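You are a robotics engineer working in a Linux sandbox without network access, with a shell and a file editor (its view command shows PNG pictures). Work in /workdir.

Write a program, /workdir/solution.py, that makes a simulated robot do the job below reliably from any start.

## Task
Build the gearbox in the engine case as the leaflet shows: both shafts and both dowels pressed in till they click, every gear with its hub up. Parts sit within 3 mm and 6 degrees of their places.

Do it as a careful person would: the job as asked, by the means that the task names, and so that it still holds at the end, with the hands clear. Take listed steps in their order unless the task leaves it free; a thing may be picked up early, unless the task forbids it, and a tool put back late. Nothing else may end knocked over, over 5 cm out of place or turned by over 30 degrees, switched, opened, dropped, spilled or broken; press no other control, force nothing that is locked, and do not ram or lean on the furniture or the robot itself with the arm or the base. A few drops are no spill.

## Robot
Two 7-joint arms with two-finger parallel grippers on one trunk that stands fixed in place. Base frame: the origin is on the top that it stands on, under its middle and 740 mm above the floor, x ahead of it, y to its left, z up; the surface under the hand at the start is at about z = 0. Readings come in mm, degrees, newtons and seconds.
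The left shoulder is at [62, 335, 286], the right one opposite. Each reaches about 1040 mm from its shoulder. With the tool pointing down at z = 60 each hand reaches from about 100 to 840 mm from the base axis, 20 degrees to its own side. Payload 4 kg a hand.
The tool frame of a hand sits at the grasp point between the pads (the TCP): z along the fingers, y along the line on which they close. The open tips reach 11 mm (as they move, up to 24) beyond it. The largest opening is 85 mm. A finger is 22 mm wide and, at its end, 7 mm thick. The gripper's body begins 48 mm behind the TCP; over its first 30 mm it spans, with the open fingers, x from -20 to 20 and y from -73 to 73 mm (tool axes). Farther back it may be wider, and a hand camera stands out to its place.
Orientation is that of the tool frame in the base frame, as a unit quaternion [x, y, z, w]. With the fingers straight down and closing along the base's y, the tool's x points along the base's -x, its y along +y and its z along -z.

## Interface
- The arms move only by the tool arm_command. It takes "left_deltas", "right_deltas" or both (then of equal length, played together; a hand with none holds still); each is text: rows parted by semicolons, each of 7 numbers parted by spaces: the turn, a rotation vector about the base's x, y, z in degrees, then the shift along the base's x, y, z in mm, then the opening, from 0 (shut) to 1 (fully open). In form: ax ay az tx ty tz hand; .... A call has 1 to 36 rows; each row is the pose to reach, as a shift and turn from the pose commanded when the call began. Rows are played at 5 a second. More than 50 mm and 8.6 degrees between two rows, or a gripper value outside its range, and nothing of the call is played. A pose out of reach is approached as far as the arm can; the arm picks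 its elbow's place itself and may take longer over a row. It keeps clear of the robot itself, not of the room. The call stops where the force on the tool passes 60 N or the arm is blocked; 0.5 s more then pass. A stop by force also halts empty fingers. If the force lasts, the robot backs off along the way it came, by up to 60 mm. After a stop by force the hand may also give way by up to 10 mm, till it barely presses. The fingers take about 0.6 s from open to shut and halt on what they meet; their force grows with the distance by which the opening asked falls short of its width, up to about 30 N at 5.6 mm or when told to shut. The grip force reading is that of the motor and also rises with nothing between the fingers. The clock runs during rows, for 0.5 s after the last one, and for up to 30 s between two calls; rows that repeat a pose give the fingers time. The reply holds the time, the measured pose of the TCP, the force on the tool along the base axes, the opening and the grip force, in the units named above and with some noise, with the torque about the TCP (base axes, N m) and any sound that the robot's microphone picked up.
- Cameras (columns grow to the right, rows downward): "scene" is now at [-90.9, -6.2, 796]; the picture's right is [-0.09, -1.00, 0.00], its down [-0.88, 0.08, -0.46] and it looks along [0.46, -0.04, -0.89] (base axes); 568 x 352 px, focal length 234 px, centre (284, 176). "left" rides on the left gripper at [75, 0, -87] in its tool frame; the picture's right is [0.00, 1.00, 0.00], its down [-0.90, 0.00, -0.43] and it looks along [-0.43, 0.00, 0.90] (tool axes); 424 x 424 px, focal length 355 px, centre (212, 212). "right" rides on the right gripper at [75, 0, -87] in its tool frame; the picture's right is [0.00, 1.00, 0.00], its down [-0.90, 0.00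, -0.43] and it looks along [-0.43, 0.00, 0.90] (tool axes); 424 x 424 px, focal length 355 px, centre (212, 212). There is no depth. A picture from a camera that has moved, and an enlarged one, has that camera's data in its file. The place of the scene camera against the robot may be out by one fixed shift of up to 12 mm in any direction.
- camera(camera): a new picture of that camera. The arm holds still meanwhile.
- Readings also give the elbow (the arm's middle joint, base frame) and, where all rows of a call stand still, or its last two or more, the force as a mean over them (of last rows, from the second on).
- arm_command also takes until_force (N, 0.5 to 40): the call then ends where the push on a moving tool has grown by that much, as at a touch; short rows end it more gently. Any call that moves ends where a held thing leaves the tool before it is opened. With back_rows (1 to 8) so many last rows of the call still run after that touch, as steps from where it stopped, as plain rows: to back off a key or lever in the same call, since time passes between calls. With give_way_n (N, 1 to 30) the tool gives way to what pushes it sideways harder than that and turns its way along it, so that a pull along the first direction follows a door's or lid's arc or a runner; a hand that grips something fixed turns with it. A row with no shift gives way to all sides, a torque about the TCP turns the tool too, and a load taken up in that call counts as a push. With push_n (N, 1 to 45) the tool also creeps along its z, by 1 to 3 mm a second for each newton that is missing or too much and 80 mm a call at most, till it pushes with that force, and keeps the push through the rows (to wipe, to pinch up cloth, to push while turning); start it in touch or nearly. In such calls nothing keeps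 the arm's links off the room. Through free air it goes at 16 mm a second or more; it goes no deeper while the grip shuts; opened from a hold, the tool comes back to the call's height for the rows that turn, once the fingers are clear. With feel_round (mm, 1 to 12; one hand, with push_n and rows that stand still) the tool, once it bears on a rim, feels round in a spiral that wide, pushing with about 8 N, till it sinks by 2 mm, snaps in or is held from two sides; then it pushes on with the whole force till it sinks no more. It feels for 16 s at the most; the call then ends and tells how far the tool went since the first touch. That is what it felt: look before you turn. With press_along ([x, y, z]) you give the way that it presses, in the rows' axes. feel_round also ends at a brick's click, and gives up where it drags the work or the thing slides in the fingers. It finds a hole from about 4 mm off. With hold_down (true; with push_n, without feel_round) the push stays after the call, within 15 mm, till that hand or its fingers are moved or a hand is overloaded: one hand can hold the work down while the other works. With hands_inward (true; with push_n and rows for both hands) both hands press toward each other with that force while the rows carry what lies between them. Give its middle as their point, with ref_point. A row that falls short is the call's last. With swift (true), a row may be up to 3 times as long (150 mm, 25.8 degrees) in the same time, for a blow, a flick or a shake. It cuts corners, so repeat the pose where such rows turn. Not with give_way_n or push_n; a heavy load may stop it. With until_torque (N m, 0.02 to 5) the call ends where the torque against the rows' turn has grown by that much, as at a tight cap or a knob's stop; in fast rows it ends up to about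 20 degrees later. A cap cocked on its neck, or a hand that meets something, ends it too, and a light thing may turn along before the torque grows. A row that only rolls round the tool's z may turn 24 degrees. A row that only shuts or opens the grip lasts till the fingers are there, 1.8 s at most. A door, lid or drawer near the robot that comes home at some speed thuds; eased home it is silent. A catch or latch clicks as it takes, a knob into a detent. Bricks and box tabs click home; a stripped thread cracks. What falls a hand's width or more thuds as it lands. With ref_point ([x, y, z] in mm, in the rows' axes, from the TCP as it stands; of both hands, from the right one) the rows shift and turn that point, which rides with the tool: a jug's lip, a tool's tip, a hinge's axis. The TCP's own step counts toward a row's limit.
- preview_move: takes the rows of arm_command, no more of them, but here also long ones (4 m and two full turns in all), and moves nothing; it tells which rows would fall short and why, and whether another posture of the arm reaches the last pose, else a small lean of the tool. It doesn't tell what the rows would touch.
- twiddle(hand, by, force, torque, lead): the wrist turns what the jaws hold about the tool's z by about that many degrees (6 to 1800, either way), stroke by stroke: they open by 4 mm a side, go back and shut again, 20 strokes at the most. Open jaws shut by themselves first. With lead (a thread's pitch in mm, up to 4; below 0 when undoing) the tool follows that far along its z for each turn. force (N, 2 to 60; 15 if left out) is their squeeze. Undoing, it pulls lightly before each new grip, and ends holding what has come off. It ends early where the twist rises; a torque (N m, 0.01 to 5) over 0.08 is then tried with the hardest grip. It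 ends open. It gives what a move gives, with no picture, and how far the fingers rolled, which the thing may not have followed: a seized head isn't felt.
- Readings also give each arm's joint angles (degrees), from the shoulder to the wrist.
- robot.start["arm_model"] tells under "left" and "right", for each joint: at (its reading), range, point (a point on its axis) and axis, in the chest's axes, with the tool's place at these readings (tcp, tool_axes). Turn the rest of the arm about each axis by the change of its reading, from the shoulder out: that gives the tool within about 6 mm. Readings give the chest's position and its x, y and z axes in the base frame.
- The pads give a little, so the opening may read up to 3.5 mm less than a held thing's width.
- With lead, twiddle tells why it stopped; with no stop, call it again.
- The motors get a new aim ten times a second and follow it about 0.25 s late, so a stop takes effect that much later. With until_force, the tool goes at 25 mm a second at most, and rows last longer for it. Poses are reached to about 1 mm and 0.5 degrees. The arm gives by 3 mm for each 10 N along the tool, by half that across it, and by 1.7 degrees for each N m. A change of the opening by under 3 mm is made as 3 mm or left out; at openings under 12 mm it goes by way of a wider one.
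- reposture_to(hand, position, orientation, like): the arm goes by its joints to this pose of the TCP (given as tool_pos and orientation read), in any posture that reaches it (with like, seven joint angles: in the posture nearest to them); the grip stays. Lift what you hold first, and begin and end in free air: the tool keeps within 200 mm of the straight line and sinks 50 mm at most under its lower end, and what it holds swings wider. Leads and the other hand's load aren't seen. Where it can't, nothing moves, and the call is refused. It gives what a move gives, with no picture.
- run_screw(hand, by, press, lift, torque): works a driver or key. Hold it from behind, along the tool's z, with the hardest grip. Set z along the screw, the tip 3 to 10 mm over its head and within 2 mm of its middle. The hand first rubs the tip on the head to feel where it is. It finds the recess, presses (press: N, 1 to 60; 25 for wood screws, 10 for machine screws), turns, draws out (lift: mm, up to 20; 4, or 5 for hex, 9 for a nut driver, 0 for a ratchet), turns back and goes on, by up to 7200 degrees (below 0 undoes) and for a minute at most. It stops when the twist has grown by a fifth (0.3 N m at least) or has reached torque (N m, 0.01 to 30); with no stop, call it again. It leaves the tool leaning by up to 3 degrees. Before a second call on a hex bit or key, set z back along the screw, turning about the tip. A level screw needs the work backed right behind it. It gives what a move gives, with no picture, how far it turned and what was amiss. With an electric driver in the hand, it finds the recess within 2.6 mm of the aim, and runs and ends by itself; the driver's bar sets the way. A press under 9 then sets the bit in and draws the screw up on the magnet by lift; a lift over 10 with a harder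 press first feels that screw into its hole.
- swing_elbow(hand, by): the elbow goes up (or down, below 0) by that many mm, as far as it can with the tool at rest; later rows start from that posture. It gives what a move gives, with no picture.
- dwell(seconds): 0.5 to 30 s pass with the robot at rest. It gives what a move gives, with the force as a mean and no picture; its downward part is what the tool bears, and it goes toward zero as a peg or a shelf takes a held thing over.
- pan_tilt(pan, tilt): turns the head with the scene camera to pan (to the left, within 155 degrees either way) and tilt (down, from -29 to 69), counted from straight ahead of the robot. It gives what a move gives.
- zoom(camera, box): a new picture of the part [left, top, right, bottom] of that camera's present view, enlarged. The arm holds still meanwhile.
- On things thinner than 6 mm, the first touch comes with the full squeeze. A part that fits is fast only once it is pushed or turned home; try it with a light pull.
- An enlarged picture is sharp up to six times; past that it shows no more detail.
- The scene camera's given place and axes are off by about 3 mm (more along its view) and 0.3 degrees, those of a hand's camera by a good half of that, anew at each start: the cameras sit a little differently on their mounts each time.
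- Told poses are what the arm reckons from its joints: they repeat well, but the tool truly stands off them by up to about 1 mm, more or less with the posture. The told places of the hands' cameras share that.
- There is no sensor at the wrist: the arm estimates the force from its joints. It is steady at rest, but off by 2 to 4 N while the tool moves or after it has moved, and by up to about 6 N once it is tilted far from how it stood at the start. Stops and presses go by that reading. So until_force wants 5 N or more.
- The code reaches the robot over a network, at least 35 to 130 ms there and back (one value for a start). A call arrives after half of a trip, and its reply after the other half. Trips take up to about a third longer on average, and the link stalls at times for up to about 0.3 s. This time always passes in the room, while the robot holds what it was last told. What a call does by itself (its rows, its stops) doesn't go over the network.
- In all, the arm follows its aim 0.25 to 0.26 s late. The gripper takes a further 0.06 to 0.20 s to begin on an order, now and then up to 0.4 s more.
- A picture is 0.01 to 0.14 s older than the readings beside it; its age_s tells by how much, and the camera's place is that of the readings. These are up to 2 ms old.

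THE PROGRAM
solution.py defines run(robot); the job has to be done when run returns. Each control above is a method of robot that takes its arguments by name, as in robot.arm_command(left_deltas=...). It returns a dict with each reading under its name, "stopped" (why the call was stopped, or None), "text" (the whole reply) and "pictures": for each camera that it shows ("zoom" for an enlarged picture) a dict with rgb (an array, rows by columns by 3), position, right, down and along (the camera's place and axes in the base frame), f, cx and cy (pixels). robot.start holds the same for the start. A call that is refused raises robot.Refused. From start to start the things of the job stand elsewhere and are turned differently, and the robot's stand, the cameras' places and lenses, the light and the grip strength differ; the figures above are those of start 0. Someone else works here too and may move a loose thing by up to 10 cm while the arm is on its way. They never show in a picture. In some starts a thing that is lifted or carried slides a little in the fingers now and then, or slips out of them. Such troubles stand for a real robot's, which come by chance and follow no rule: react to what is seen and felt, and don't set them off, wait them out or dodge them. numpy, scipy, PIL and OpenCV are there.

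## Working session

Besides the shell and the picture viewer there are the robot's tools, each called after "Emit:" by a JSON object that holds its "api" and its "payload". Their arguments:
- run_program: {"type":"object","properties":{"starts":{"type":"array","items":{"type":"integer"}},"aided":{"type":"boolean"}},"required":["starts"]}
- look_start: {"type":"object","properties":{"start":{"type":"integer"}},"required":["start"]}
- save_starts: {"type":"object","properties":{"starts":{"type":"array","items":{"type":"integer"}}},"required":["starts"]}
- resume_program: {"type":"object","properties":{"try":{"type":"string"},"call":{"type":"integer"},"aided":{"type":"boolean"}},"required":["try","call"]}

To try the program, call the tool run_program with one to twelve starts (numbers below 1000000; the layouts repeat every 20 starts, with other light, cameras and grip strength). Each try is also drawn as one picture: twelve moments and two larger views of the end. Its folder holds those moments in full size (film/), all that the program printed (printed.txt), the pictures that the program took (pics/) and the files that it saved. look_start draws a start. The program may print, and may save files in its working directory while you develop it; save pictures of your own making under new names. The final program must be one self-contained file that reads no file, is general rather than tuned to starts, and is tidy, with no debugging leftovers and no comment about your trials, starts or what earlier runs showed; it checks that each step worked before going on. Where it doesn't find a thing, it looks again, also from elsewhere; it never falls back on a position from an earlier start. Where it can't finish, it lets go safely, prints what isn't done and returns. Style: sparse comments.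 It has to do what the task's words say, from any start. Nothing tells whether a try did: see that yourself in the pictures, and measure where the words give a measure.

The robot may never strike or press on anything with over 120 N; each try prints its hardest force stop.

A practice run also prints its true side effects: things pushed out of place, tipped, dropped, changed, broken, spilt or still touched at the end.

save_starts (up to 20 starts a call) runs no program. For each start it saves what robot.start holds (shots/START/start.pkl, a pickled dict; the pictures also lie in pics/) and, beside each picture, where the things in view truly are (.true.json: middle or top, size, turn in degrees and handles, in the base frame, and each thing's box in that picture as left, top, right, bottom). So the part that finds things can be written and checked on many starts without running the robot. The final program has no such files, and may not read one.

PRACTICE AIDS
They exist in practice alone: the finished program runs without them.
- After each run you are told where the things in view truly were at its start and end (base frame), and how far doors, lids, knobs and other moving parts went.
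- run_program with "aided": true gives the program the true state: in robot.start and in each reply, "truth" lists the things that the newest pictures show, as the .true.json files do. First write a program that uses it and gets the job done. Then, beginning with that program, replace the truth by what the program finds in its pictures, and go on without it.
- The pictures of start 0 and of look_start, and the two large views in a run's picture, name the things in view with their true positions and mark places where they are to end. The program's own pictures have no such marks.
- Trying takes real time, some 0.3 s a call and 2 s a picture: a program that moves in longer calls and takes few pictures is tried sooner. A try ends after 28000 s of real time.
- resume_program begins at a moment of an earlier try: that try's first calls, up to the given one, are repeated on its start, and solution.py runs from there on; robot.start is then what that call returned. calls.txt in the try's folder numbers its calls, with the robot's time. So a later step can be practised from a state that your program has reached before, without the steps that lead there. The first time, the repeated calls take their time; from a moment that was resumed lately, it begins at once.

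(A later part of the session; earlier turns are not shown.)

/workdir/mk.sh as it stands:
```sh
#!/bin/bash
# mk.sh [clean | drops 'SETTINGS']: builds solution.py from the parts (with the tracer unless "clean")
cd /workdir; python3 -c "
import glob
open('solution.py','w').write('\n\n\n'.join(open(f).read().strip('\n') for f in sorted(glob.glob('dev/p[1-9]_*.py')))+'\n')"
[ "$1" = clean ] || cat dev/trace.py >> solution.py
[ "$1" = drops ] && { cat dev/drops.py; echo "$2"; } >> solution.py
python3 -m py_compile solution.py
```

Emit:
{"api": "run_program", "payload": {"starts": [168,169,170,171,172,173,174,175,176,177,178,179]}}

```text
start 168: the program ran to its end; ended at 528 s after 316 calls; force stops 0; side effects: none; picture: runs/058_start168/film.png
truly, at the start (base frame, mm): largest silver gear middle [126.0, 190.0, 8.0], turned 3.0 degrees; small black gear middle [418.0, 128.0, 20.0], turned 112.0 degrees; large silver gear middle [422.0, 381.0, 20.0], turned 166.0 degrees; middle black gear middle [207.0, -198.0, 20.0], turned 61.0 degrees; small silver gear middle [356.0, 265.0, 20.0], turned -143.0 degrees; large black gear middle [310.0, -174.0, 20.0], turned -51.0 degrees; smallest silver gear middle [219.0, 396.0, 20.0], turned 159.0 degrees; bronze bush middle [272.0, -248.0, 18.0], turned -113.0 degrees; black main shaft middle [390.0, -130.0, 71.0], turned -90.0 degrees; silver countershaft middle [390.0, -190.0, 71.0], turned -90.0 degrees; hollow dowel middle [273.0, -121.0, 17.0], turned -105.0 degrees; hollow dowel middle [298.0, -97.0, 17.0], turned 2.0 degrees; left engine case middle [271.0, 60.0, 27.0], turned -90.0 degrees; gearbox parts board middle [300.0, 60.0, 15.0], turned -90.0 degrees; gearbox leaflet middle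 [566.0, 108.0, 133.0], turned -93.0 degrees
truly, at the end (base frame, mm): largest silver gear middle [275.0, -3.0, 44.0], turned -40.0 degrees; small black gear middle [275.0, 38.0, 60.0], turned 66.0 degrees; large silver gear middle [275.0, -3.0, 60.0], turned 120.0 degrees; small silver gear middle [275.0, -3.0, 76.0], turned 172.0 degrees; large black gear middle [275.0, 38.0, 92.0], turned -36.0 degrees; smallest silver gear middle [275.0, -3.0, 92.0], turned 99.0 degrees; black main shaft middle [275.0, 38.0, 75.0], turned -45.0 degrees; hollow dowel middle [318.0, -37.0, 41.0], turned -120.0 degrees; orange shop t-shirt middle [358.0, 633.0, 44.0], its own corners (two of the hem, then the upper outer ends) [[350.0, 727.0, 3.0], [376.0, 623.0, 2.0], [229.0, 714.0, 12.0], [417.0, 702.0, 1.0]], the middle of its top edge [326.0, 523.0, 5.0], 12% lying open
fitted 12, 316 calls, sim 528 s, real 475 s []

start 169: the program ran to its end; ended at 518 s after 313 calls; force stops 0; side effects: none; picture: runs/058_start169/film.png
truly, at the start (base frame, mm): largest silver gear middle [199.0, 174.0, 15.0], turned -164.0 degrees; small black gear middle [328.0, -264.0, 20.0], turned 144.0 degrees; large silver gear middle [369.0, 290.0, 20.0], turned 35.0 degrees; middle black gear middle [199.0, -371.0, 8.0], turned -20.0 degrees; small silver gear middle [449.0, 67.0, 20.0], turned 7.0 degrees; large black gear middle [184.0, -36.0, 8.0], turned 155.0 degrees; smallest silver gear middle [209.0, 294.0, 15.0], turned 32.0 degrees; bronze bush middle [452.0, -379.0, 18.0], turned 115.0 degrees; black main shaft middle [440.0, -230.0, 71.0], turned -90.0 degrees; silver countershaft middle [440.0, -290.0, 71.0], turned -90.0 degrees; hollow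 dowel middle [410.0, 125.0, 17.0], turned -168.0 degrees; hollow dowel middle [479.0, -125.0, 17.0], turned -140.0 degrees; gearbox leaflet middle [613.0, -43.0, 133.0], turned -89.0 degrees; left engine case middle [321.0, -40.0, 27.0], turned -90.0 degrees; gearbox parts board middle [350.0, -40.0, 15.0], turned -90.0 degrees
truly, at the end (base frame, mm): largest silver gear middle [325.0, -103.0, 44.0], turned 151.0 degrees; large silver gear middle [325.0, -103.0, 60.0], turned -52.0 degrees; small silver gear middle [326.0, -103.0, 76.0], turned -39.0 degrees; large black gear middle [326.0, -62.0, 92.0], turned 80.0 degrees; smallest silver gear middle [325.0, -103.0, 92.0], turned -30.0 degrees; black main shaft middle [325.0, -62.0, 75.0], turned -60.0 degrees; hollow dowel middle [291.0, 47.0, 41.0], turned -13.0 degrees; hollow dowel middle [368.0, -136.0, 41.0], turned 51.0 degrees; orange shop t-shirt middle [407.0, 533.0, 44.0], its own corners (two of the hem, then the upper outer ends) [[399.0, 627.0, 3.0], [426.0, 523.0, 2.0], [279.0, 614.0, 12.0], [467.0, 602.0, 1.0]], the middle of its top edge [376.0, 423.0, 5.0], 12% lying open
fitted 12, 313 calls, sim 518 s, real 452 s []

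start 170: the program ran to its end; ended at 541 s after 312 calls; force stops 0; side effects: none; picture: runs/058_start170/film.png
truly, at the start (base frame, mm): largest silver gear middle [194.0, 416.0, 14.0], turned -166.0 degrees; small black gear middle [366.0, -44.0, 20.0], turned 77.0 degrees; large silver gear middle [367.0, 342.0, 20.0], turned 32.0 degrees; middle black gear middle [177.0, -195.0, 8.0], turned -22.0 degrees; small silver gear middle [467.0, 8.0, 20.0], turned 98.0 degrees; large black gear middle [197.0, 84.0, 8.0], turned 83.0 degrees; smallest silver gear middle [183.0, 323.0, 8.0], turned -14.0 degrees; black main shaft middle [440.0, -80.0, 71.0], turned -90.0 degrees; silver countershaft middle [440.0, -140.0, 71.0], turned -90.0 degrees; hollow dowel middle [416.0, 24.0, 19.0], turned -85.0 degrees; hollow dowel middle [507.0, 175.0, 5.0], turned -47.0 degrees; orange shop t-shirt middle [408.0, 683.0, 44.0], its own corners (two of the hem, then the upper outer ends) [[400.0, 777.0, 3.0], [426.0, 673.0, 2.0], [279.0, 764.0, 12.0], [467.0, 752.0, 1.0]], the middle of its top edge [376.0, 573.0, 5.0], 12% lying open; left engine case middle [321.0, 110.0, 27.0], turned -90.0 degrees; gearbox parts board middle [350.0, 110.0, 15.0], turned -90.0 degrees; gearbox leaflet middle [625.0, 110.0, 133.0], turned -90.0 degrees
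truly, at the end (base frame, mm): largest silver gear middle [325.0, 47.0, 44.0], turned 147.0 degrees; large silver gear middle [325.0, 47.0, 60.0], turned 19.0 degrees; small silver gear middle [325.0, 47.0, 76.0], turned 127.0 degrees; large black gear middle [325.0, 88.0, 92.0], turned 169.0 degrees; smallest silver gear middle [325.0, 47.0, 92.0], turned -75.0 degrees; black main shaft middle [325.0, 88.0, 75.0], turned -120.0 degrees; hollow dowel middle [368.0, 13.0, 41.0], turned 164.0 degrees; orange shop t-shirt middle [408.0, 683.0, 44.0], its own corners (two of the hem, then the upper outer ends) [[400.0, 777.0, 3.0], [426.0, 673.0, 2.0], [279.0, 764.0, 12.0], [467.0, 752.0, 1.0]], the middle of its top edge [376.0, 573.0, 5.0], 12% lying open
fitted 12, 312 calls, sim 541 s, real 462 s []

start 171: the program ran to its end; ended at 591 s after 341 calls; force stops 0; side effects: none; picture: runs/058_start171/film.png
truly, at the start (base frame, mm): largest silver gear middle [153.0, 183.0, 16.0], turned -11.0 degrees; small black gear middle [429.0, -122.0, 20.0], turned 14.0 degrees; large silver gear middle [418.0, 202.0, 20.0], turned -14.0 degrees; middle black gear middle [153.0, -327.0, 14.0], turned -57.0 degrees; small silver gear middle [295.0, 157.0, 20.0], turned -172.0 degrees; large black gear middle [148.0, 12.0, 14.0], turned -152.0 degrees; smallest silver gear middle [192.0, 294.0, 20.0], turned -18.0 degrees; bronze bush middle [439.0, -320.0, 12.0], turned -21.0 degrees; black main shaft middle [390.0, -230.0, 71.0], turned -90.0 degrees; silver countershaft middle [390.0, -290.0, 71.0], turned -90.0 degrees; hollow dowel middle [382.0, -190.0, 17.0], turned -30.0 degrees; gearbox leaflet middle [575.0, -40.0, 133.0],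 turned -90.0 degrees; left engine case middle [271.0, -40.0, 27.0], turned -90.0 degrees; gearbox parts board middle [300.0, -40.0, 15.0], turned -90.0 degrees
truly, at the end (base frame, mm): largest silver gear middle [275.0, -103.0, 44.0], turned -104.0 degrees; large silver gear middle [275.0, -103.0, 60.0], turned -91.0 degrees; small silver gear middle [275.0, -103.0, 76.0], turned 158.0 degrees; large black gear middle [275.0, -62.0, 92.0], turned -63.0 degrees; smallest silver gear middle [275.0, -103.0, 92.0], turned 17.0 degrees; bronze bush middle [275.0, -103.0, 105.0], turned 56.0 degrees; black main shaft middle [275.0, -62.0, 75.0], turned -31.0 degrees; silver countershaft middle [275.0, -103.0, 75.0], turned -59.0 degrees; hollow dowel middle [318.0, -136.0, 41.0], turned -138.0 degrees; orange shop t-shirt middle [357.0, 533.0, 44.0], its own corners (two of the hem, then the upper outer ends) [[349.0, 627.0, 3.0], [376.0, 523.0, 2.0], [229.0, 614.0, 12.0], [417.0, 602.0, 1.0]], the middle of its top edge [326.0, 423.0, 5.0], 12% lying open
fitted 12, 341 calls, sim 591 s, real 499 s []

start 172: the program ran to its end; ended at 699 s after 368 calls; force stops 0; side effects: none; picture: runs/058_start172/film.png
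truly, at the start (base frame, mm): largest silver gear middle [170.0, 128.0, 8.0], turned -23.0 degrees; small black gear middle [490.0, -194.0, 15.0], turned -40.0 degrees; large silver gear middle [346.0, 331.0, 15.0], turned 118.0 degrees; middle black gear middle [268.0, -300.0, 20.0], turned -122.0 degrees; small silver gear middle [486.0, 175.0, 18.0], turned 176.0 degrees; large black gear middle [177.0, -78.0, 8.0], turned 119.0 degrees; smallest silver gear middle [207.0, 262.0, 15.0], turned -177.0 degrees; bronze bush middle [416.0, -370.0, 18.0], turned 85.0 degrees; black main shaft middle [440.0, -230.0, 71.0], turned -90.0 degrees; silver countershaft middle [440.0, -290.0, 71.0], turned -90.0 degrees; hollow dowel middle [503.0, 22.0, 5.0], turned -165.0 degrees; gearbox leaflet middle [628.0, -20.0, 133.0], turned -90.0 degrees; gearbox parts board middle [350.0, -40.0, 15.0], turned -90.0 degrees; left engine case middle [321.0, -40.0, 27.0], turned -90.0 degrees
truly, at the end (base frame, mm): largest silver gear middle [325.0, -103.0, 44.0], turned -39.0 degrees; large silver gear middle [325.0, -103.0, 60.0], turned 103.0 degrees; small silver gear middle [325.0, -103.0, 76.0], turned -77.0 degrees; large black gear middle [325.0, -62.0, 92.0], turned 60.0 degrees; smallest silver gear middle [325.0, -103.0, 92.0], turned 137.0 degrees; black main shaft middle [325.0, -62.0, 75.0], turned -76.0 degrees; hollow dowel middle [291.0, 47.0, 41.0], turned -73.0 degrees; hollow dowel middle [368.0, -136.0, 41.0], turned 8.0 degrees; orange shop t-shirt middle [407.0, 533.0, 44.0], its own corners (two of the hem, then the upper outer ends) [[399.0, 627.0, 3.0], [426.0, 523.0, 2.0], [279.0, 614.0, 12.0], [467.0, 602.0, 1.0]], the middle of its top edge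 [376.0, 423.0, 5.0], 12% lying open
fitted 12, 368 calls, sim 699 s, real 532 s []

start 173: the program ran to its end; ended at 581 s after 330 calls; force stops 0; side effects: none; picture: runs/058_start173/film.png
truly, at the start (base frame, mm): largest silver gear middle [230.0, 222.0, 20.0], turned 82.0 degrees; small black gear middle [473.0, -137.0, 20.0], turned -143.0 degrees; large silver gear middle [432.0, 219.0, 20.0], turned 101.0 degrees; middle black gear middle [211.0, -322.0, 16.0], turned -54.0 degrees; small silver gear middle [434.0, 62.0, 21.0], turned 167.0 degrees; large black gear middle [174.0, -119.0, 8.0], turned 80.0 degrees; smallest silver gear middle [237.0, 294.0, 20.0], turned 159.0 degrees; black main shaft middle [440.0, -230.0, 71.0], turned -90.0 degrees; silver countershaft middle [440.0, -290.0, 71.0], turned -90.0 degrees; hollow dowel middle [404.0, 117.0, 17.0], turned 135.0 degrees; hollow dowel middle [468.0, 119.0, 17.0], turned 177.0 degrees; left engine case middle [321.0, -40.0, 27.0], turned -90.0 degrees; gearbox parts board middle [350.0, -40.0, 15.0], turned -90.0 degrees; gearbox leaflet middle [628.0, -20.0, 133.0], turned -89.0 degrees
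truly, at the end (base frame, mm): largest silver gear middle [325.0, -103.0, 44.0], turned 72.0 degrees; small black gear middle [325.0, -62.0, 60.0], turned -111.0 degrees; large silver gear middle [325.0, -103.0, 60.0], turned 55.0 degrees; small silver gear middle [325.0, -103.0, 76.0], turned 122.0 degrees; large black gear middle [326.0, -62.0, 92.0], turned 140.0 degrees; smallest silver gear middle [326.0, -103.0, 92.0], turned -172.0 degrees; black main shaft middle [325.0, -62.0, 75.0], turned -77.0 degrees; hollow dowel middle [291.0, 47.0, 41.0], turned 107.0 degrees; hollow dowel middle [368.0, -136.0, 41.0], turned 125.0 degrees; orange shop t-shirt middle [408.0, 533.0, 44.0], its own corners (two of the hem, then the upper outer ends) [[400.0, 627.0, 3.0], [426.0, 523.0, 2.0], [279.0, 614.0, 12.0], [467.0, 602.0, 1.0]], the middle of its top edge [376.0, 423.0, 5.0], 12% lying open
fitted 12, 330 calls, sim 581 s, real 482 s []

start 174: the program ran to its end; ended at 576 s after 334 calls; force stops 0; side effects: none; picture: runs/058_start174/film.png
truly, at the start (base frame, mm): largest silver gear middle [198.0, 143.0, 15.0], turned -63.0 degrees; small black gear middle [479.0, -144.0, 20.0], turned -23.0 degrees; large silver gear middle [308.0, 282.0, 20.0], turned 83.0 degrees; middle black gear middle [176.0, -304.0, 8.0], turned -49.0 degrees; small silver gear middle [456.0, 118.0, 20.0], turned 33.0 degrees; large black gear middle [238.0, -202.0, 20.0], turned -124.0 degrees; smallest silver gear middle [203.0, 254.0, 14.0], turned 128.0 degrees; black main shaft middle [440.0, -230.0, 71.0], turned -90.0 degrees; silver countershaft middle [440.0, -290.0, 71.0], turned -90.0 degrees; hollow dowel middle [498.0, -191.0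, 5.0], turned 151.0 degrees; hollow dowel middle [439.0, 49.0, 17.0], turned 139.0 degrees; left engine case middle [321.0, -40.0, 27.0], turned -90.0 degrees; gearbox parts board middle [350.0, -40.0, 15.0], turned -90.0 degrees; gearbox leaflet middle [630.0, -18.0, 133.0], turned -91.0 degrees
truly, at the end (base frame, mm): largest silver gear middle [325.0, -103.0, 44.0], turned -154.0 degrees; small black gear middle [326.0, -62.0, 60.0], turned 13.0 degrees; large silver gear middle [325.0, -103.0, 60.0], turned 71.0 degrees; small silver gear middle [325.0, -103.0, 76.0], turned 63.0 degrees; large black gear middle [326.0, -62.0, 92.0], turned -94.0 degrees; smallest silver gear middle [325.0, -103.0, 92.0], turned 55.0 degrees; hollow dowel middle [291.0, 47.0, 41.0], turned -104.0 degrees; hollow dowel middle [368.0, -136.0, 41.0], turned -169.0 degrees; orange shop t-shirt middle [407.0, 533.0, 44.0], its own corners (two of the hem, then the upper outer ends) [[399.0, 627.0, 3.0], [426.0, 523.0, 2.0], [279.0, 614.0, 12.0], [467.0, 602.0, 1.0]], the middle of its top edge [376.0, 423.0, 5.0], 12% lying open
fitted 12, 334 calls, sim 576 s, real 505 s []

start 175: the program ran to its end; ended at 653 s after 379 calls; force stops 0; side effects: none; picture: runs/058_start175/film.png
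truly, at the start (base frame, mm): largest silver gear middle [246.0, 279.0, 20.0], turned -178.0 degrees; small black gear middle [472.0, -74.0, 20.0], turned -35.0 degrees; large silver gear middle [371.0, 417.0, 18.0], turned 98.0 degrees; middle black gear middle [256.0, -263.0, 20.0], turned -176.0 degrees; small silver gear middle [487.0, 148.0, 17.0], turned 16.0 degrees; large black gear middle [205.0, -13.0, 15.0], turned 164.0 degrees; smallest silver gear middle [204.0, 186.0, 14.0], turned 57.0 degrees; bronze bush middle [394.0, -201.0, 18.0], turned -164.0 degrees; black main shaft middle [440.0, -130.0, 71.0], turned -90.0 degrees; silver countershaft middle [440.0, -190.0, 71.0], turned -90.0 degrees; hollow dowel middle [489.0, 16.0, 5.0], turned -162.0 degrees; hollow dowel middle [341.0, 201.0, 18.0], turned -1.0 degrees; left engine case middle [321.0, 60.0, 27.0], turned -90.0 degrees; gearbox parts board middle [350.0, 60.0, 15.0], turned -90.0 degrees; gearbox leaflet middle [625.0, 60.0, 133.0], turned -90.0 degrees
truly, at the end (base frame, mm): largest silver gear middle [325.0, -3.0, 44.0], turned -174.0 degrees; small black gear middle [325.0, 38.0, 60.0], turned -6.0 degrees; large silver gear middle [325.0, -3.0, 60.0], turned 62.0 degrees; small silver gear middle [325.0, -3.0, 76.0], turned 149.0 degrees; large black gear middle [325.0, 38.0, 92.0], turned 62.0 degrees; smallest silver gear middle [325.0, -3.0, 92.0], turned -36.0 degrees; black main shaft middle [325.0, 38.0, 75.0], turned -44.0 degrees; hollow dowel middle [368.0, -36.0, 41.0], turned 37.0 degrees; hollow dowel middle [291.0, 147.0, 41.0], turned 124.0 degrees; orange shop t-shirt middle [407.0, 633.0, 44.0], its own corners (two of the hem, then the upper outer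 ends) [[399.0, 727.0, 3.0], [426.0, 623.0, 2.0], [279.0, 714.0, 12.0], [467.0, 702.0, 1.0]], the middle of its top edge [375.0, 523.0, 5.0], 12% lying open
fitted 12, 379 calls, sim 653 s, real 536 s ['202:large black gear slipped out']

start 176: the program ran to its end; ended at 555 s after 307 calls; force stops 0; side effects: none; picture: runs/058_start176/film.png
truly, at the start (base frame, mm): largest silver gear middle [213.0, 366.0, 18.0], turned -88.0 degrees; small black gear middle [454.0, -16.0, 20.0], turned 43.0 degrees; large silver gear middle [422.0, 423.0, 16.0], turned 99.0 degrees; middle black gear middle [244.0, -270.0, 20.0], turned 43.0 degrees; small silver gear middle [444.0, 275.0, 20.0], turned 70.0 degrees; large black gear middle [190.0, 36.0, 8.0], turned -127.0 degrees; smallest silver gear middle [188.0, 186.0, 8.0], turned -170.0 degrees; bronze bush middle [401.0, -267.0, 18.0], turned -117.0 degrees; black main shaft middle [440.0, -130.0, 71.0], turned -90.0 degrees; silver countershaft middle [440.0, -190.0, 71.0], turned -90.0 degrees; hollow dowel middle [431.0, 169.0, 17.0], turned 168.0 degrees; hollow dowel middle [477.0, -167.0, 17.0], turned -112.0 degrees; left engine case middle [321.0, 60.0, 27.0], turned -90.0 degrees; gearbox parts board middle [350.0, 60.0, 15.0], turned -90.0 degrees; gearbox leaflet middle [615.0, 54.0, 133.0], turned -90.0 degrees; orange shop t-shirt middle [408.0, 633.0, 44.0], its own corners (two of the hem, then the upper outer ends) [[400.0, 727.0, 3.0], [426.0, 623.0, 2.0], [279.0, 714.0, 12.0], [467.0, 702.0, 1.0]], the middle of its top edge [376.0, 523.0, 5.0], 12% lying open
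truly, at the end (base frame, mm): largest silver gear middle [325.0, -3.0, 44.0], turned -87.0 degrees; large silver gear middle [325.0, -3.0, 60.0], turned 22.0 degrees; small silver gear middle [325.0, -3.0, 76.0], turned -5.0 degrees; large black gear middle [325.0, 38.0, 92.0], turned 143.0 degrees; smallest silver gear middle [325.0, -3.0, 92.0], turned 130.0 degrees; black main shaft middle [325.0, 38.0, 75.0], turned -45.0 degrees; hollow dowel middle [291.0, 147.0, 41.0], turned 82.0 degrees; hollow dowel middle [368.0, -36.0, 41.0], turned -44.0 degrees; orange shop t-shirt middle [408.0, 633.0, 44.0], its own corners (two of the hem, then the upper outer ends) [[400.0, 727.0, 3.0], [426.0, 623.0, 2.0], [279.0, 714.0, 12.0], [467.0, 702.0, 1.0]], the middle of its top edge [376.0, 523.0, 5.0], 12% lying open
fitted 12, 307 calls, sim 555 s, real 469 s []

start 177: the program ran to its end; ended at 553 s after 321 calls; force stops 0; side effects: none; picture: runs/058_start177/film.png
truly, at the start (base frame, mm): largest silver gear middle [196.0, 332.0, 15.0], turned -67.0 degrees; small black gear middle [387.0, -125.0, 20.0], turned -11.0 degrees; large silver gear middle [449.0, 409.0, 20.0], turned 75.0 degrees; middle black gear middle [245.0, -266.0, 20.0], turned -80.0 degrees; small silver gear middle [447.0, 172.0, 20.0], turned -84.0 degrees; large black gear middle [202.0, -105.0, 14.0], turned 71.0 degrees; smallest silver gear middle [242.0, 217.0, 20.0], turned 98.0 degrees; bronze bush middle [360.0, -254.0, 18.0], turned 88.0 degrees; black main shaft middle [440.0, -130.0, 71.0], turned -90.0 degrees; silver countershaft middle [440.0, -190.0, 71.0], turned -90.0 degrees; hollow dowel middle [392.0, -166.0, 17.0], turned -10.0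 degrees; hollow dowel middle [468.0, -52.0, 17.0], turned 104.0 degrees; left engine case middle [321.0, 60.0, 27.0], turned -90.0 degrees; gearbox parts board middle [350.0, 60.0, 15.0], turned -90.0 degrees; gearbox leaflet middle [609.0, 140.0, 133.0], turned -92.0 degrees
truly, at the end (base frame, mm): largest silver gear middle [325.0, -3.0, 44.0], turned -81.0 degrees; large silver gear middle [325.0, -3.0, 60.0], turned -42.0 degrees; small silver gear middle [325.0, -3.0, 76.0], turned -129.0 degrees; large black gear middle [325.0, 39.0, 92.0], turned -35.0 degrees; smallest silver gear middle [325.0, -3.0, 92.0], turned 98.0 degrees; black main shaft middle [325.0, 38.0, 75.0], turned -45.0 degrees; hollow dowel middle [368.0, -36.0, 41.0], turned 23.0 degrees; orange shop t-shirt middle [407.0, 633.0, 44.0], its own corners (two of the hem, then the upper outer ends) [[399.0, 727.0, 3.0], [426.0, 623.0, 2.0], [279.0, 714.0, 12.0], [467.0, 702.0, 1.0]], the middle of its top edge [375.0, 523.0, 5.0], 12% lying open
fitted 12, 321 calls, sim 553 s, real 492 s []

start 178: the program ran to its end; ended at 631 s after 353 calls; force stops 0; side effects: none; picture: runs/058_start178/film.png
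truly, at the start (base frame, mm): largest silver gear middle [133.0, 94.0, 8.0], turned 89.0 degrees; small black gear middle [336.0, -205.0, 20.0], turned -117.0 degrees; large silver gear middle [294.0, 284.0, 20.0], turned 123.0 degrees; middle black gear middle [213.0, -361.0, 20.0], turned -105.0 degrees; small silver gear middle [389.0, 42.0, 20.0], turned -95.0 degrees; large black gear middle [146.0, -215.0, 8.0], turned -166.0 degrees; smallest silver gear middle [226.0, 195.0, 20.0], turned -138.0 degrees; bronze bush middle [354.0, -417.0, 6.0], turned 80.0 degrees; black main shaft middle [390.0, -230.0, 71.0], turned -90.0 degrees; silver countershaft middle [390.0, -290.0, 71.0], turned -90.0 degrees; hollow dowel middle [438.0, 58.0, 5.0], turned -164.0 degrees; hollow dowel middle [454.0, 161.0, 5.0], turned 63.0 degrees; gearbox leaflet middle [575.0, -40.0, 133.0], turned -90.0 degrees; left engine case middle [271.0, -40.0, 27.0], turned -90.0 degrees; gearbox parts board middle [300.0, -40.0, 15.0], turned -90.0 degrees
truly, at the end (base frame, mm): largest silver gear middle [275.0, -103.0, 44.0], turned 33.0 degrees; large silver gear middle [275.0, -103.0, 60.0], turned 33.0 degrees; small silver gear middle [275.0, -103.0, 76.0], turned -125.0 degrees; large black gear middle [276.0, -62.0, 92.0], turned -76.0 degrees; smallest silver gear middle [276.0, -103.0, 92.0], turned -110.0 degrees; bronze bush middle [275.0, -103.0, 105.0], turned 125.0 degrees; black main shaft middle [275.0, -62.0, 75.0], turned -31.0 degrees; silver countershaft middle [275.0, -103.0, 75.0], turned -59.0 degrees; hollow dowel middle [318.0, -136.0, 41.0], turned -88.0 degrees; hollow dowel middle [241.0, 46.0, 41.0], turned -11.0 degrees; orange shop t-shirt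 middle [357.0, 533.0, 44.0], its own corners (two of the hem, then the upper outer ends) [[349.0, 627.0, 3.0], [376.0, 523.0, 2.0], [229.0, 614.0, 12.0], [417.0, 602.0, 1.0]], the middle of its top edge [326.0, 423.0, 5.0], 12% lying open
fitted 12, 353 calls, sim 631 s, real 502 s ['164:smallest silver gear has been moved']

start 179: the program ran to its end; ended at 629 s after 345 calls; force stops 0; side effects: none; picture: runs/058_start179/film.png
truly, at the start (base frame, mm): largest silver gear middle [208.0, 175.0, 20.0], turned -15.0 degrees; small black gear middle [446.0, -137.0, 8.0], turned 51.0 degrees; large silver gear middle [253.0, 274.0, 20.0], turned 116.0 degrees; middle black gear middle [191.0, -313.0, 20.0], turned -18.0 degrees; small silver gear middle [354.0, 164.0, 20.0], turned 73.0 degrees; large black gear middle [134.0, -133.0, 8.0], turned 170.0 degrees; smallest silver gear middle [142.0, 252.0, 8.0], turned 105.0 degrees; bronze bush middle [418.0, -365.0, 18.0], turned 115.0 degrees; black main shaft middle [390.0, -230.0, 71.0], turned -90.0 degrees; silver countershaft middle [390.0, -290.0, 71.0], turned -90.0 degrees; hollow dowel middle [407.0, -164.0, 17.0], turned 49.0 degrees; hollow dowel middle [444.0, 122.0, 5.0], turned -107.0 degrees; left engine case middle [271.0, -40.0, 27.0], turned -90.0 degrees; gearbox leaflet middle [575.0, -40.0, 133.0], turned -90.0 degrees; gearbox parts board middle [300.0, -40.0, 15.0], turned -90.0 degrees
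truly, at the end (base frame, mm): largest silver gear middle [275.0, -103.0, 44.0], turned -10.0 degrees; small black gear middle [275.0, -62.0, 60.0], turned 112.0 degrees; large silver gear middle [275.0, -103.0, 60.0], turned 97.0 degrees; small silver gear middle [275.0, -103.0, 76.0], turned 88.0 degrees; large black gear middle [275.0, -62.0, 92.0], turned -115.0 degrees; smallest silver gear middle [275.0, -103.0, 92.0], turned 30.0 degrees; black main shaft middle [275.0, -62.0, 75.0], turned -60.0 degrees; hollow dowel middle [318.0, -136.0, 41.0], turned -162.0 degrees; orange shop t-shirt middle [358.0, 533.0, 44.0], its own corners (two of the hem, then the upper outer ends) [[350.0, 627.0, 3.0], [376.0, 523.0, 2.0], [229.0, 614.0, 12.0], [417.0, 602.0, 1.0]], the middle of its top edge [326.0, 423.0, 5.0], 12% lying open
fitted 12, 345 calls, sim 629 s, real 543 s []
```

```bash
cd /workdir && for d in runs/055_start214 runs/058_*; do echo -n "${d:5} snaps=$(grep -o -E "heard[^']*" $d/log.txt | grep -o -w snap | wc -l) pops=$(grep -o -E "heard[^']*" $d/log.txt | grep -o -w pop | wc -l) thuds=$(grep -o -E "heard[^']*" $d/log.txt | grep -o thud | wc -l) pushes=$(grep -c '> push_on' $d/log.txt); "; done; echo; ./mk.sh clean; cp solution.py /tmp/final_v2.py; md5sum solution.py; wc -l solution.py; python3 -m pyflakes solution.py 2>&1 | head; grep -n "open(\|pickle\|truth\|print(" solution.py; diff /tmp/final_v1.py solution.py
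```

```text
055_start214 snaps=4 pops=0 thuds=0 pushes=1; 058_start168 snaps=4 pops=0 thuds=0 pushes=0; 058_start169 snaps=4 pops=0 thuds=0 pushes=1; 058_start170 snaps=4 pops=0 thuds=0 pushes=0; 058_start171 snaps=4 pops=0 thuds=0 pushes=2; 058_start172 snaps=4 pops=0 thuds=0 pushes=2; 058_start173 snaps=4 pops=0 thuds=0 pushes=0; 058_start174 snaps=4 pops=0 thuds=0 pushes=0; 058_start175 snaps=4 pops=0 thuds=1 pushes=2; 058_start176 snaps=4 pops=0 thuds=0 pushes=1; 058_start177 snaps=4 pops=0 thuds=0 pushes=2; 058_start178 snaps=4 pops=0 thuds=0 pushes=2; 058_start179 snaps=4 pops=0 thuds=0 pushes=0; 
fafbd73e20d9eb2fab67fe3fd53af6cd  solution.py
1912 solution.py
python3.13: No module named pyflakes
1910:            print(f'Stopped: {trouble}.')
1912:        print('Not fitted:', ', '.join(part.name for part in job.bench.loose()))
112a113,116
> def in_front(rows, eye, least):
>     return rows[unit(rows[:, :2]) @ unit(eye[:2]) > least]
> 
> 
182,184c186,188
<     def outline(self, rim, side, eye):
<         def in_front(rows, least):
<             return rows[unit(rows[:, :2]) @ unit(eye[:2]) > least]
---
>     def openness(self, eye):
>         """1 where the eye is over a face, 0 where it sees the gear edge-on."""
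>         return abs(unit(eye - Z * self.face / 2)[2])
185a190
>     def outline(self, rim, side, eye):
192c197
<         openness = abs(unit(eye - Z * self.face / 2)[2])
---
>         openness = self.openness(eye)
200c205
<         return np.vstack([face, in_front(far, .2), in_front(side, .15)])
---
>         return np.vstack([face, in_front(far, eye, .2), in_front(side, eye, .15)])
321,322c326,327
< CASE_POSTS = [cylinder(31.5, CASE_FLOOR, DECK, centre=CRANK_BEARING),
<               *(cylinder(19, CASE_FLOOR, DECK, centre=place) for place in (MAIN_BEARING, COUNTER_BEARING)),
---
> CRANK_BOSS = cylinder(31.5, CASE_FLOOR, DECK, centre=CRANK_BEARING)
> CASE_POSTS = [CRANK_BOSS, *(cylinder(19, CASE_FLOOR, DECK, centre=place) for place in (MAIN_BEARING, COUNTER_BEARING)),
368a374
> PASSABLE, CLEAR = .47, .72
601,602c607,609
<     """Tells the bush and the shafts by their colour, and a dowel from ribs and holes by its sheen."""
<     pose = fit.pose
---
>     """Tells the bush and the shafts by their colour, and from mere edges a dowel by its sheen, a gear by its teeth."""
>     pose, close = fit.pose, picture.pose.p[2] < HEAD_LEVEL
>     eye = pose.local(picture.pose.p)
608,609c615,616
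<     if shape is DOWEL and picture.pose.p[2] < HEAD_LEVEL and fit.score < .72:
<         sheen = shape.sheen(pose.local(picture.pose.p))
---
>     if shape is DOWEL and close and fit.score < CLEAR:
>         sheen = shape.sheen(eye)
610a618,620
>     if isinstance(shape, Gear) and close and shape.openness(eye) < .4:
>         ridges = alignment(picture, in_front(shape.ridges, eye, .15), pose, .3)
>         return ridges.sum() > .25 * len(ridges)
868c878
<     rivals = [gear for gear in SILVER + BLACK if gear is not shape and isinstance(shape, Gear) and fit.score < .72]
---
>     rivals = [gear for gear in SILVER + BLACK if gear is not shape and isinstance(shape, Gear) and fit.score < CLEAR]
871a882,885
> def confirms(shape, pose, earlier):
>     return angle(pose.axis, earlier.axis) < 6 and np.linalg.norm(shape.middle(pose) - shape.middle(earlier)) < 8
> 
> 
960c974
<             return self.case.p[2] + CASE_FLOOR
---
>             return self.case.p[2] + (DECK if covers(CRANK_BOSS, self.case, point, min(margin, 0)) else CASE_FLOOR)
1021c1035
<         best = Fit(least, None)
---
>         best = Fit(0, None)
1027,1028c1041,1045
<             if (fit.score > best.score and looks_right(picture, shape, fit) and not outdone(picture, shape, fit)
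<                     and not self.mistaken(shape, shape.middle(self.rested(shape, fit.pose, picture.pose.p)))):
---
>             needed = min(least, PASSABLE) if guess and confirms(shape, fit.pose, guess) else least
>             if self.mistaken(shape, shape.middle(self.rested(shape, fit.pose, picture.pose.p))):
>                 needed = CLEAR if picture.pose.p[2] < HEAD_LEVEL else np.inf
>             better = fit.score > max(best.score, needed)
>             if better and looks_right(picture, shape, fit) and not outdone(picture, shape, fit):
1535c1552
<         if fit.score < .72:
---
>         if fit.score < CLEAR:
1576,1581c1593,1604
<         bench, shape = self.bench, part.shape
<         middle = shape.middle(part.pose)
<         sight = unit(middle - self.arm.pose.at(self.arm.lens.pose.p))
<         if self.examine(part, [middle + sight * off for off in (0, -10, 10)], .47 if bench.obscure(part) else .58):
<             return True
<         bench.scan(self.arm.look(middle, 200), middle, (130, 130), [part])
---
>         bench, shape, expected, obscure = self.bench, part.shape, part.pose, self.bench.obscure(part)
>         middle = shape.middle(expected)
>         for from_behind in (False, True):
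>             if from_behind:
>                 self.hover_over(middle, -self.arm.aim.R[:, 1], expected.axis if isinstance(shape, Gear) else Z)
>             sight = unit(middle - self.arm.pose.at(self.arm.lens.pose.p))
>             part.pose = expected
>             if self.examine(part, [middle + sight * off for off in (0, -10, 10)], PASSABLE if obscure else .58):
>                 return True
>             bench.scan(self.arm.look(middle, 200), middle, (130, 130), [part])
>             if part.pose or obscure:
>                 break
```

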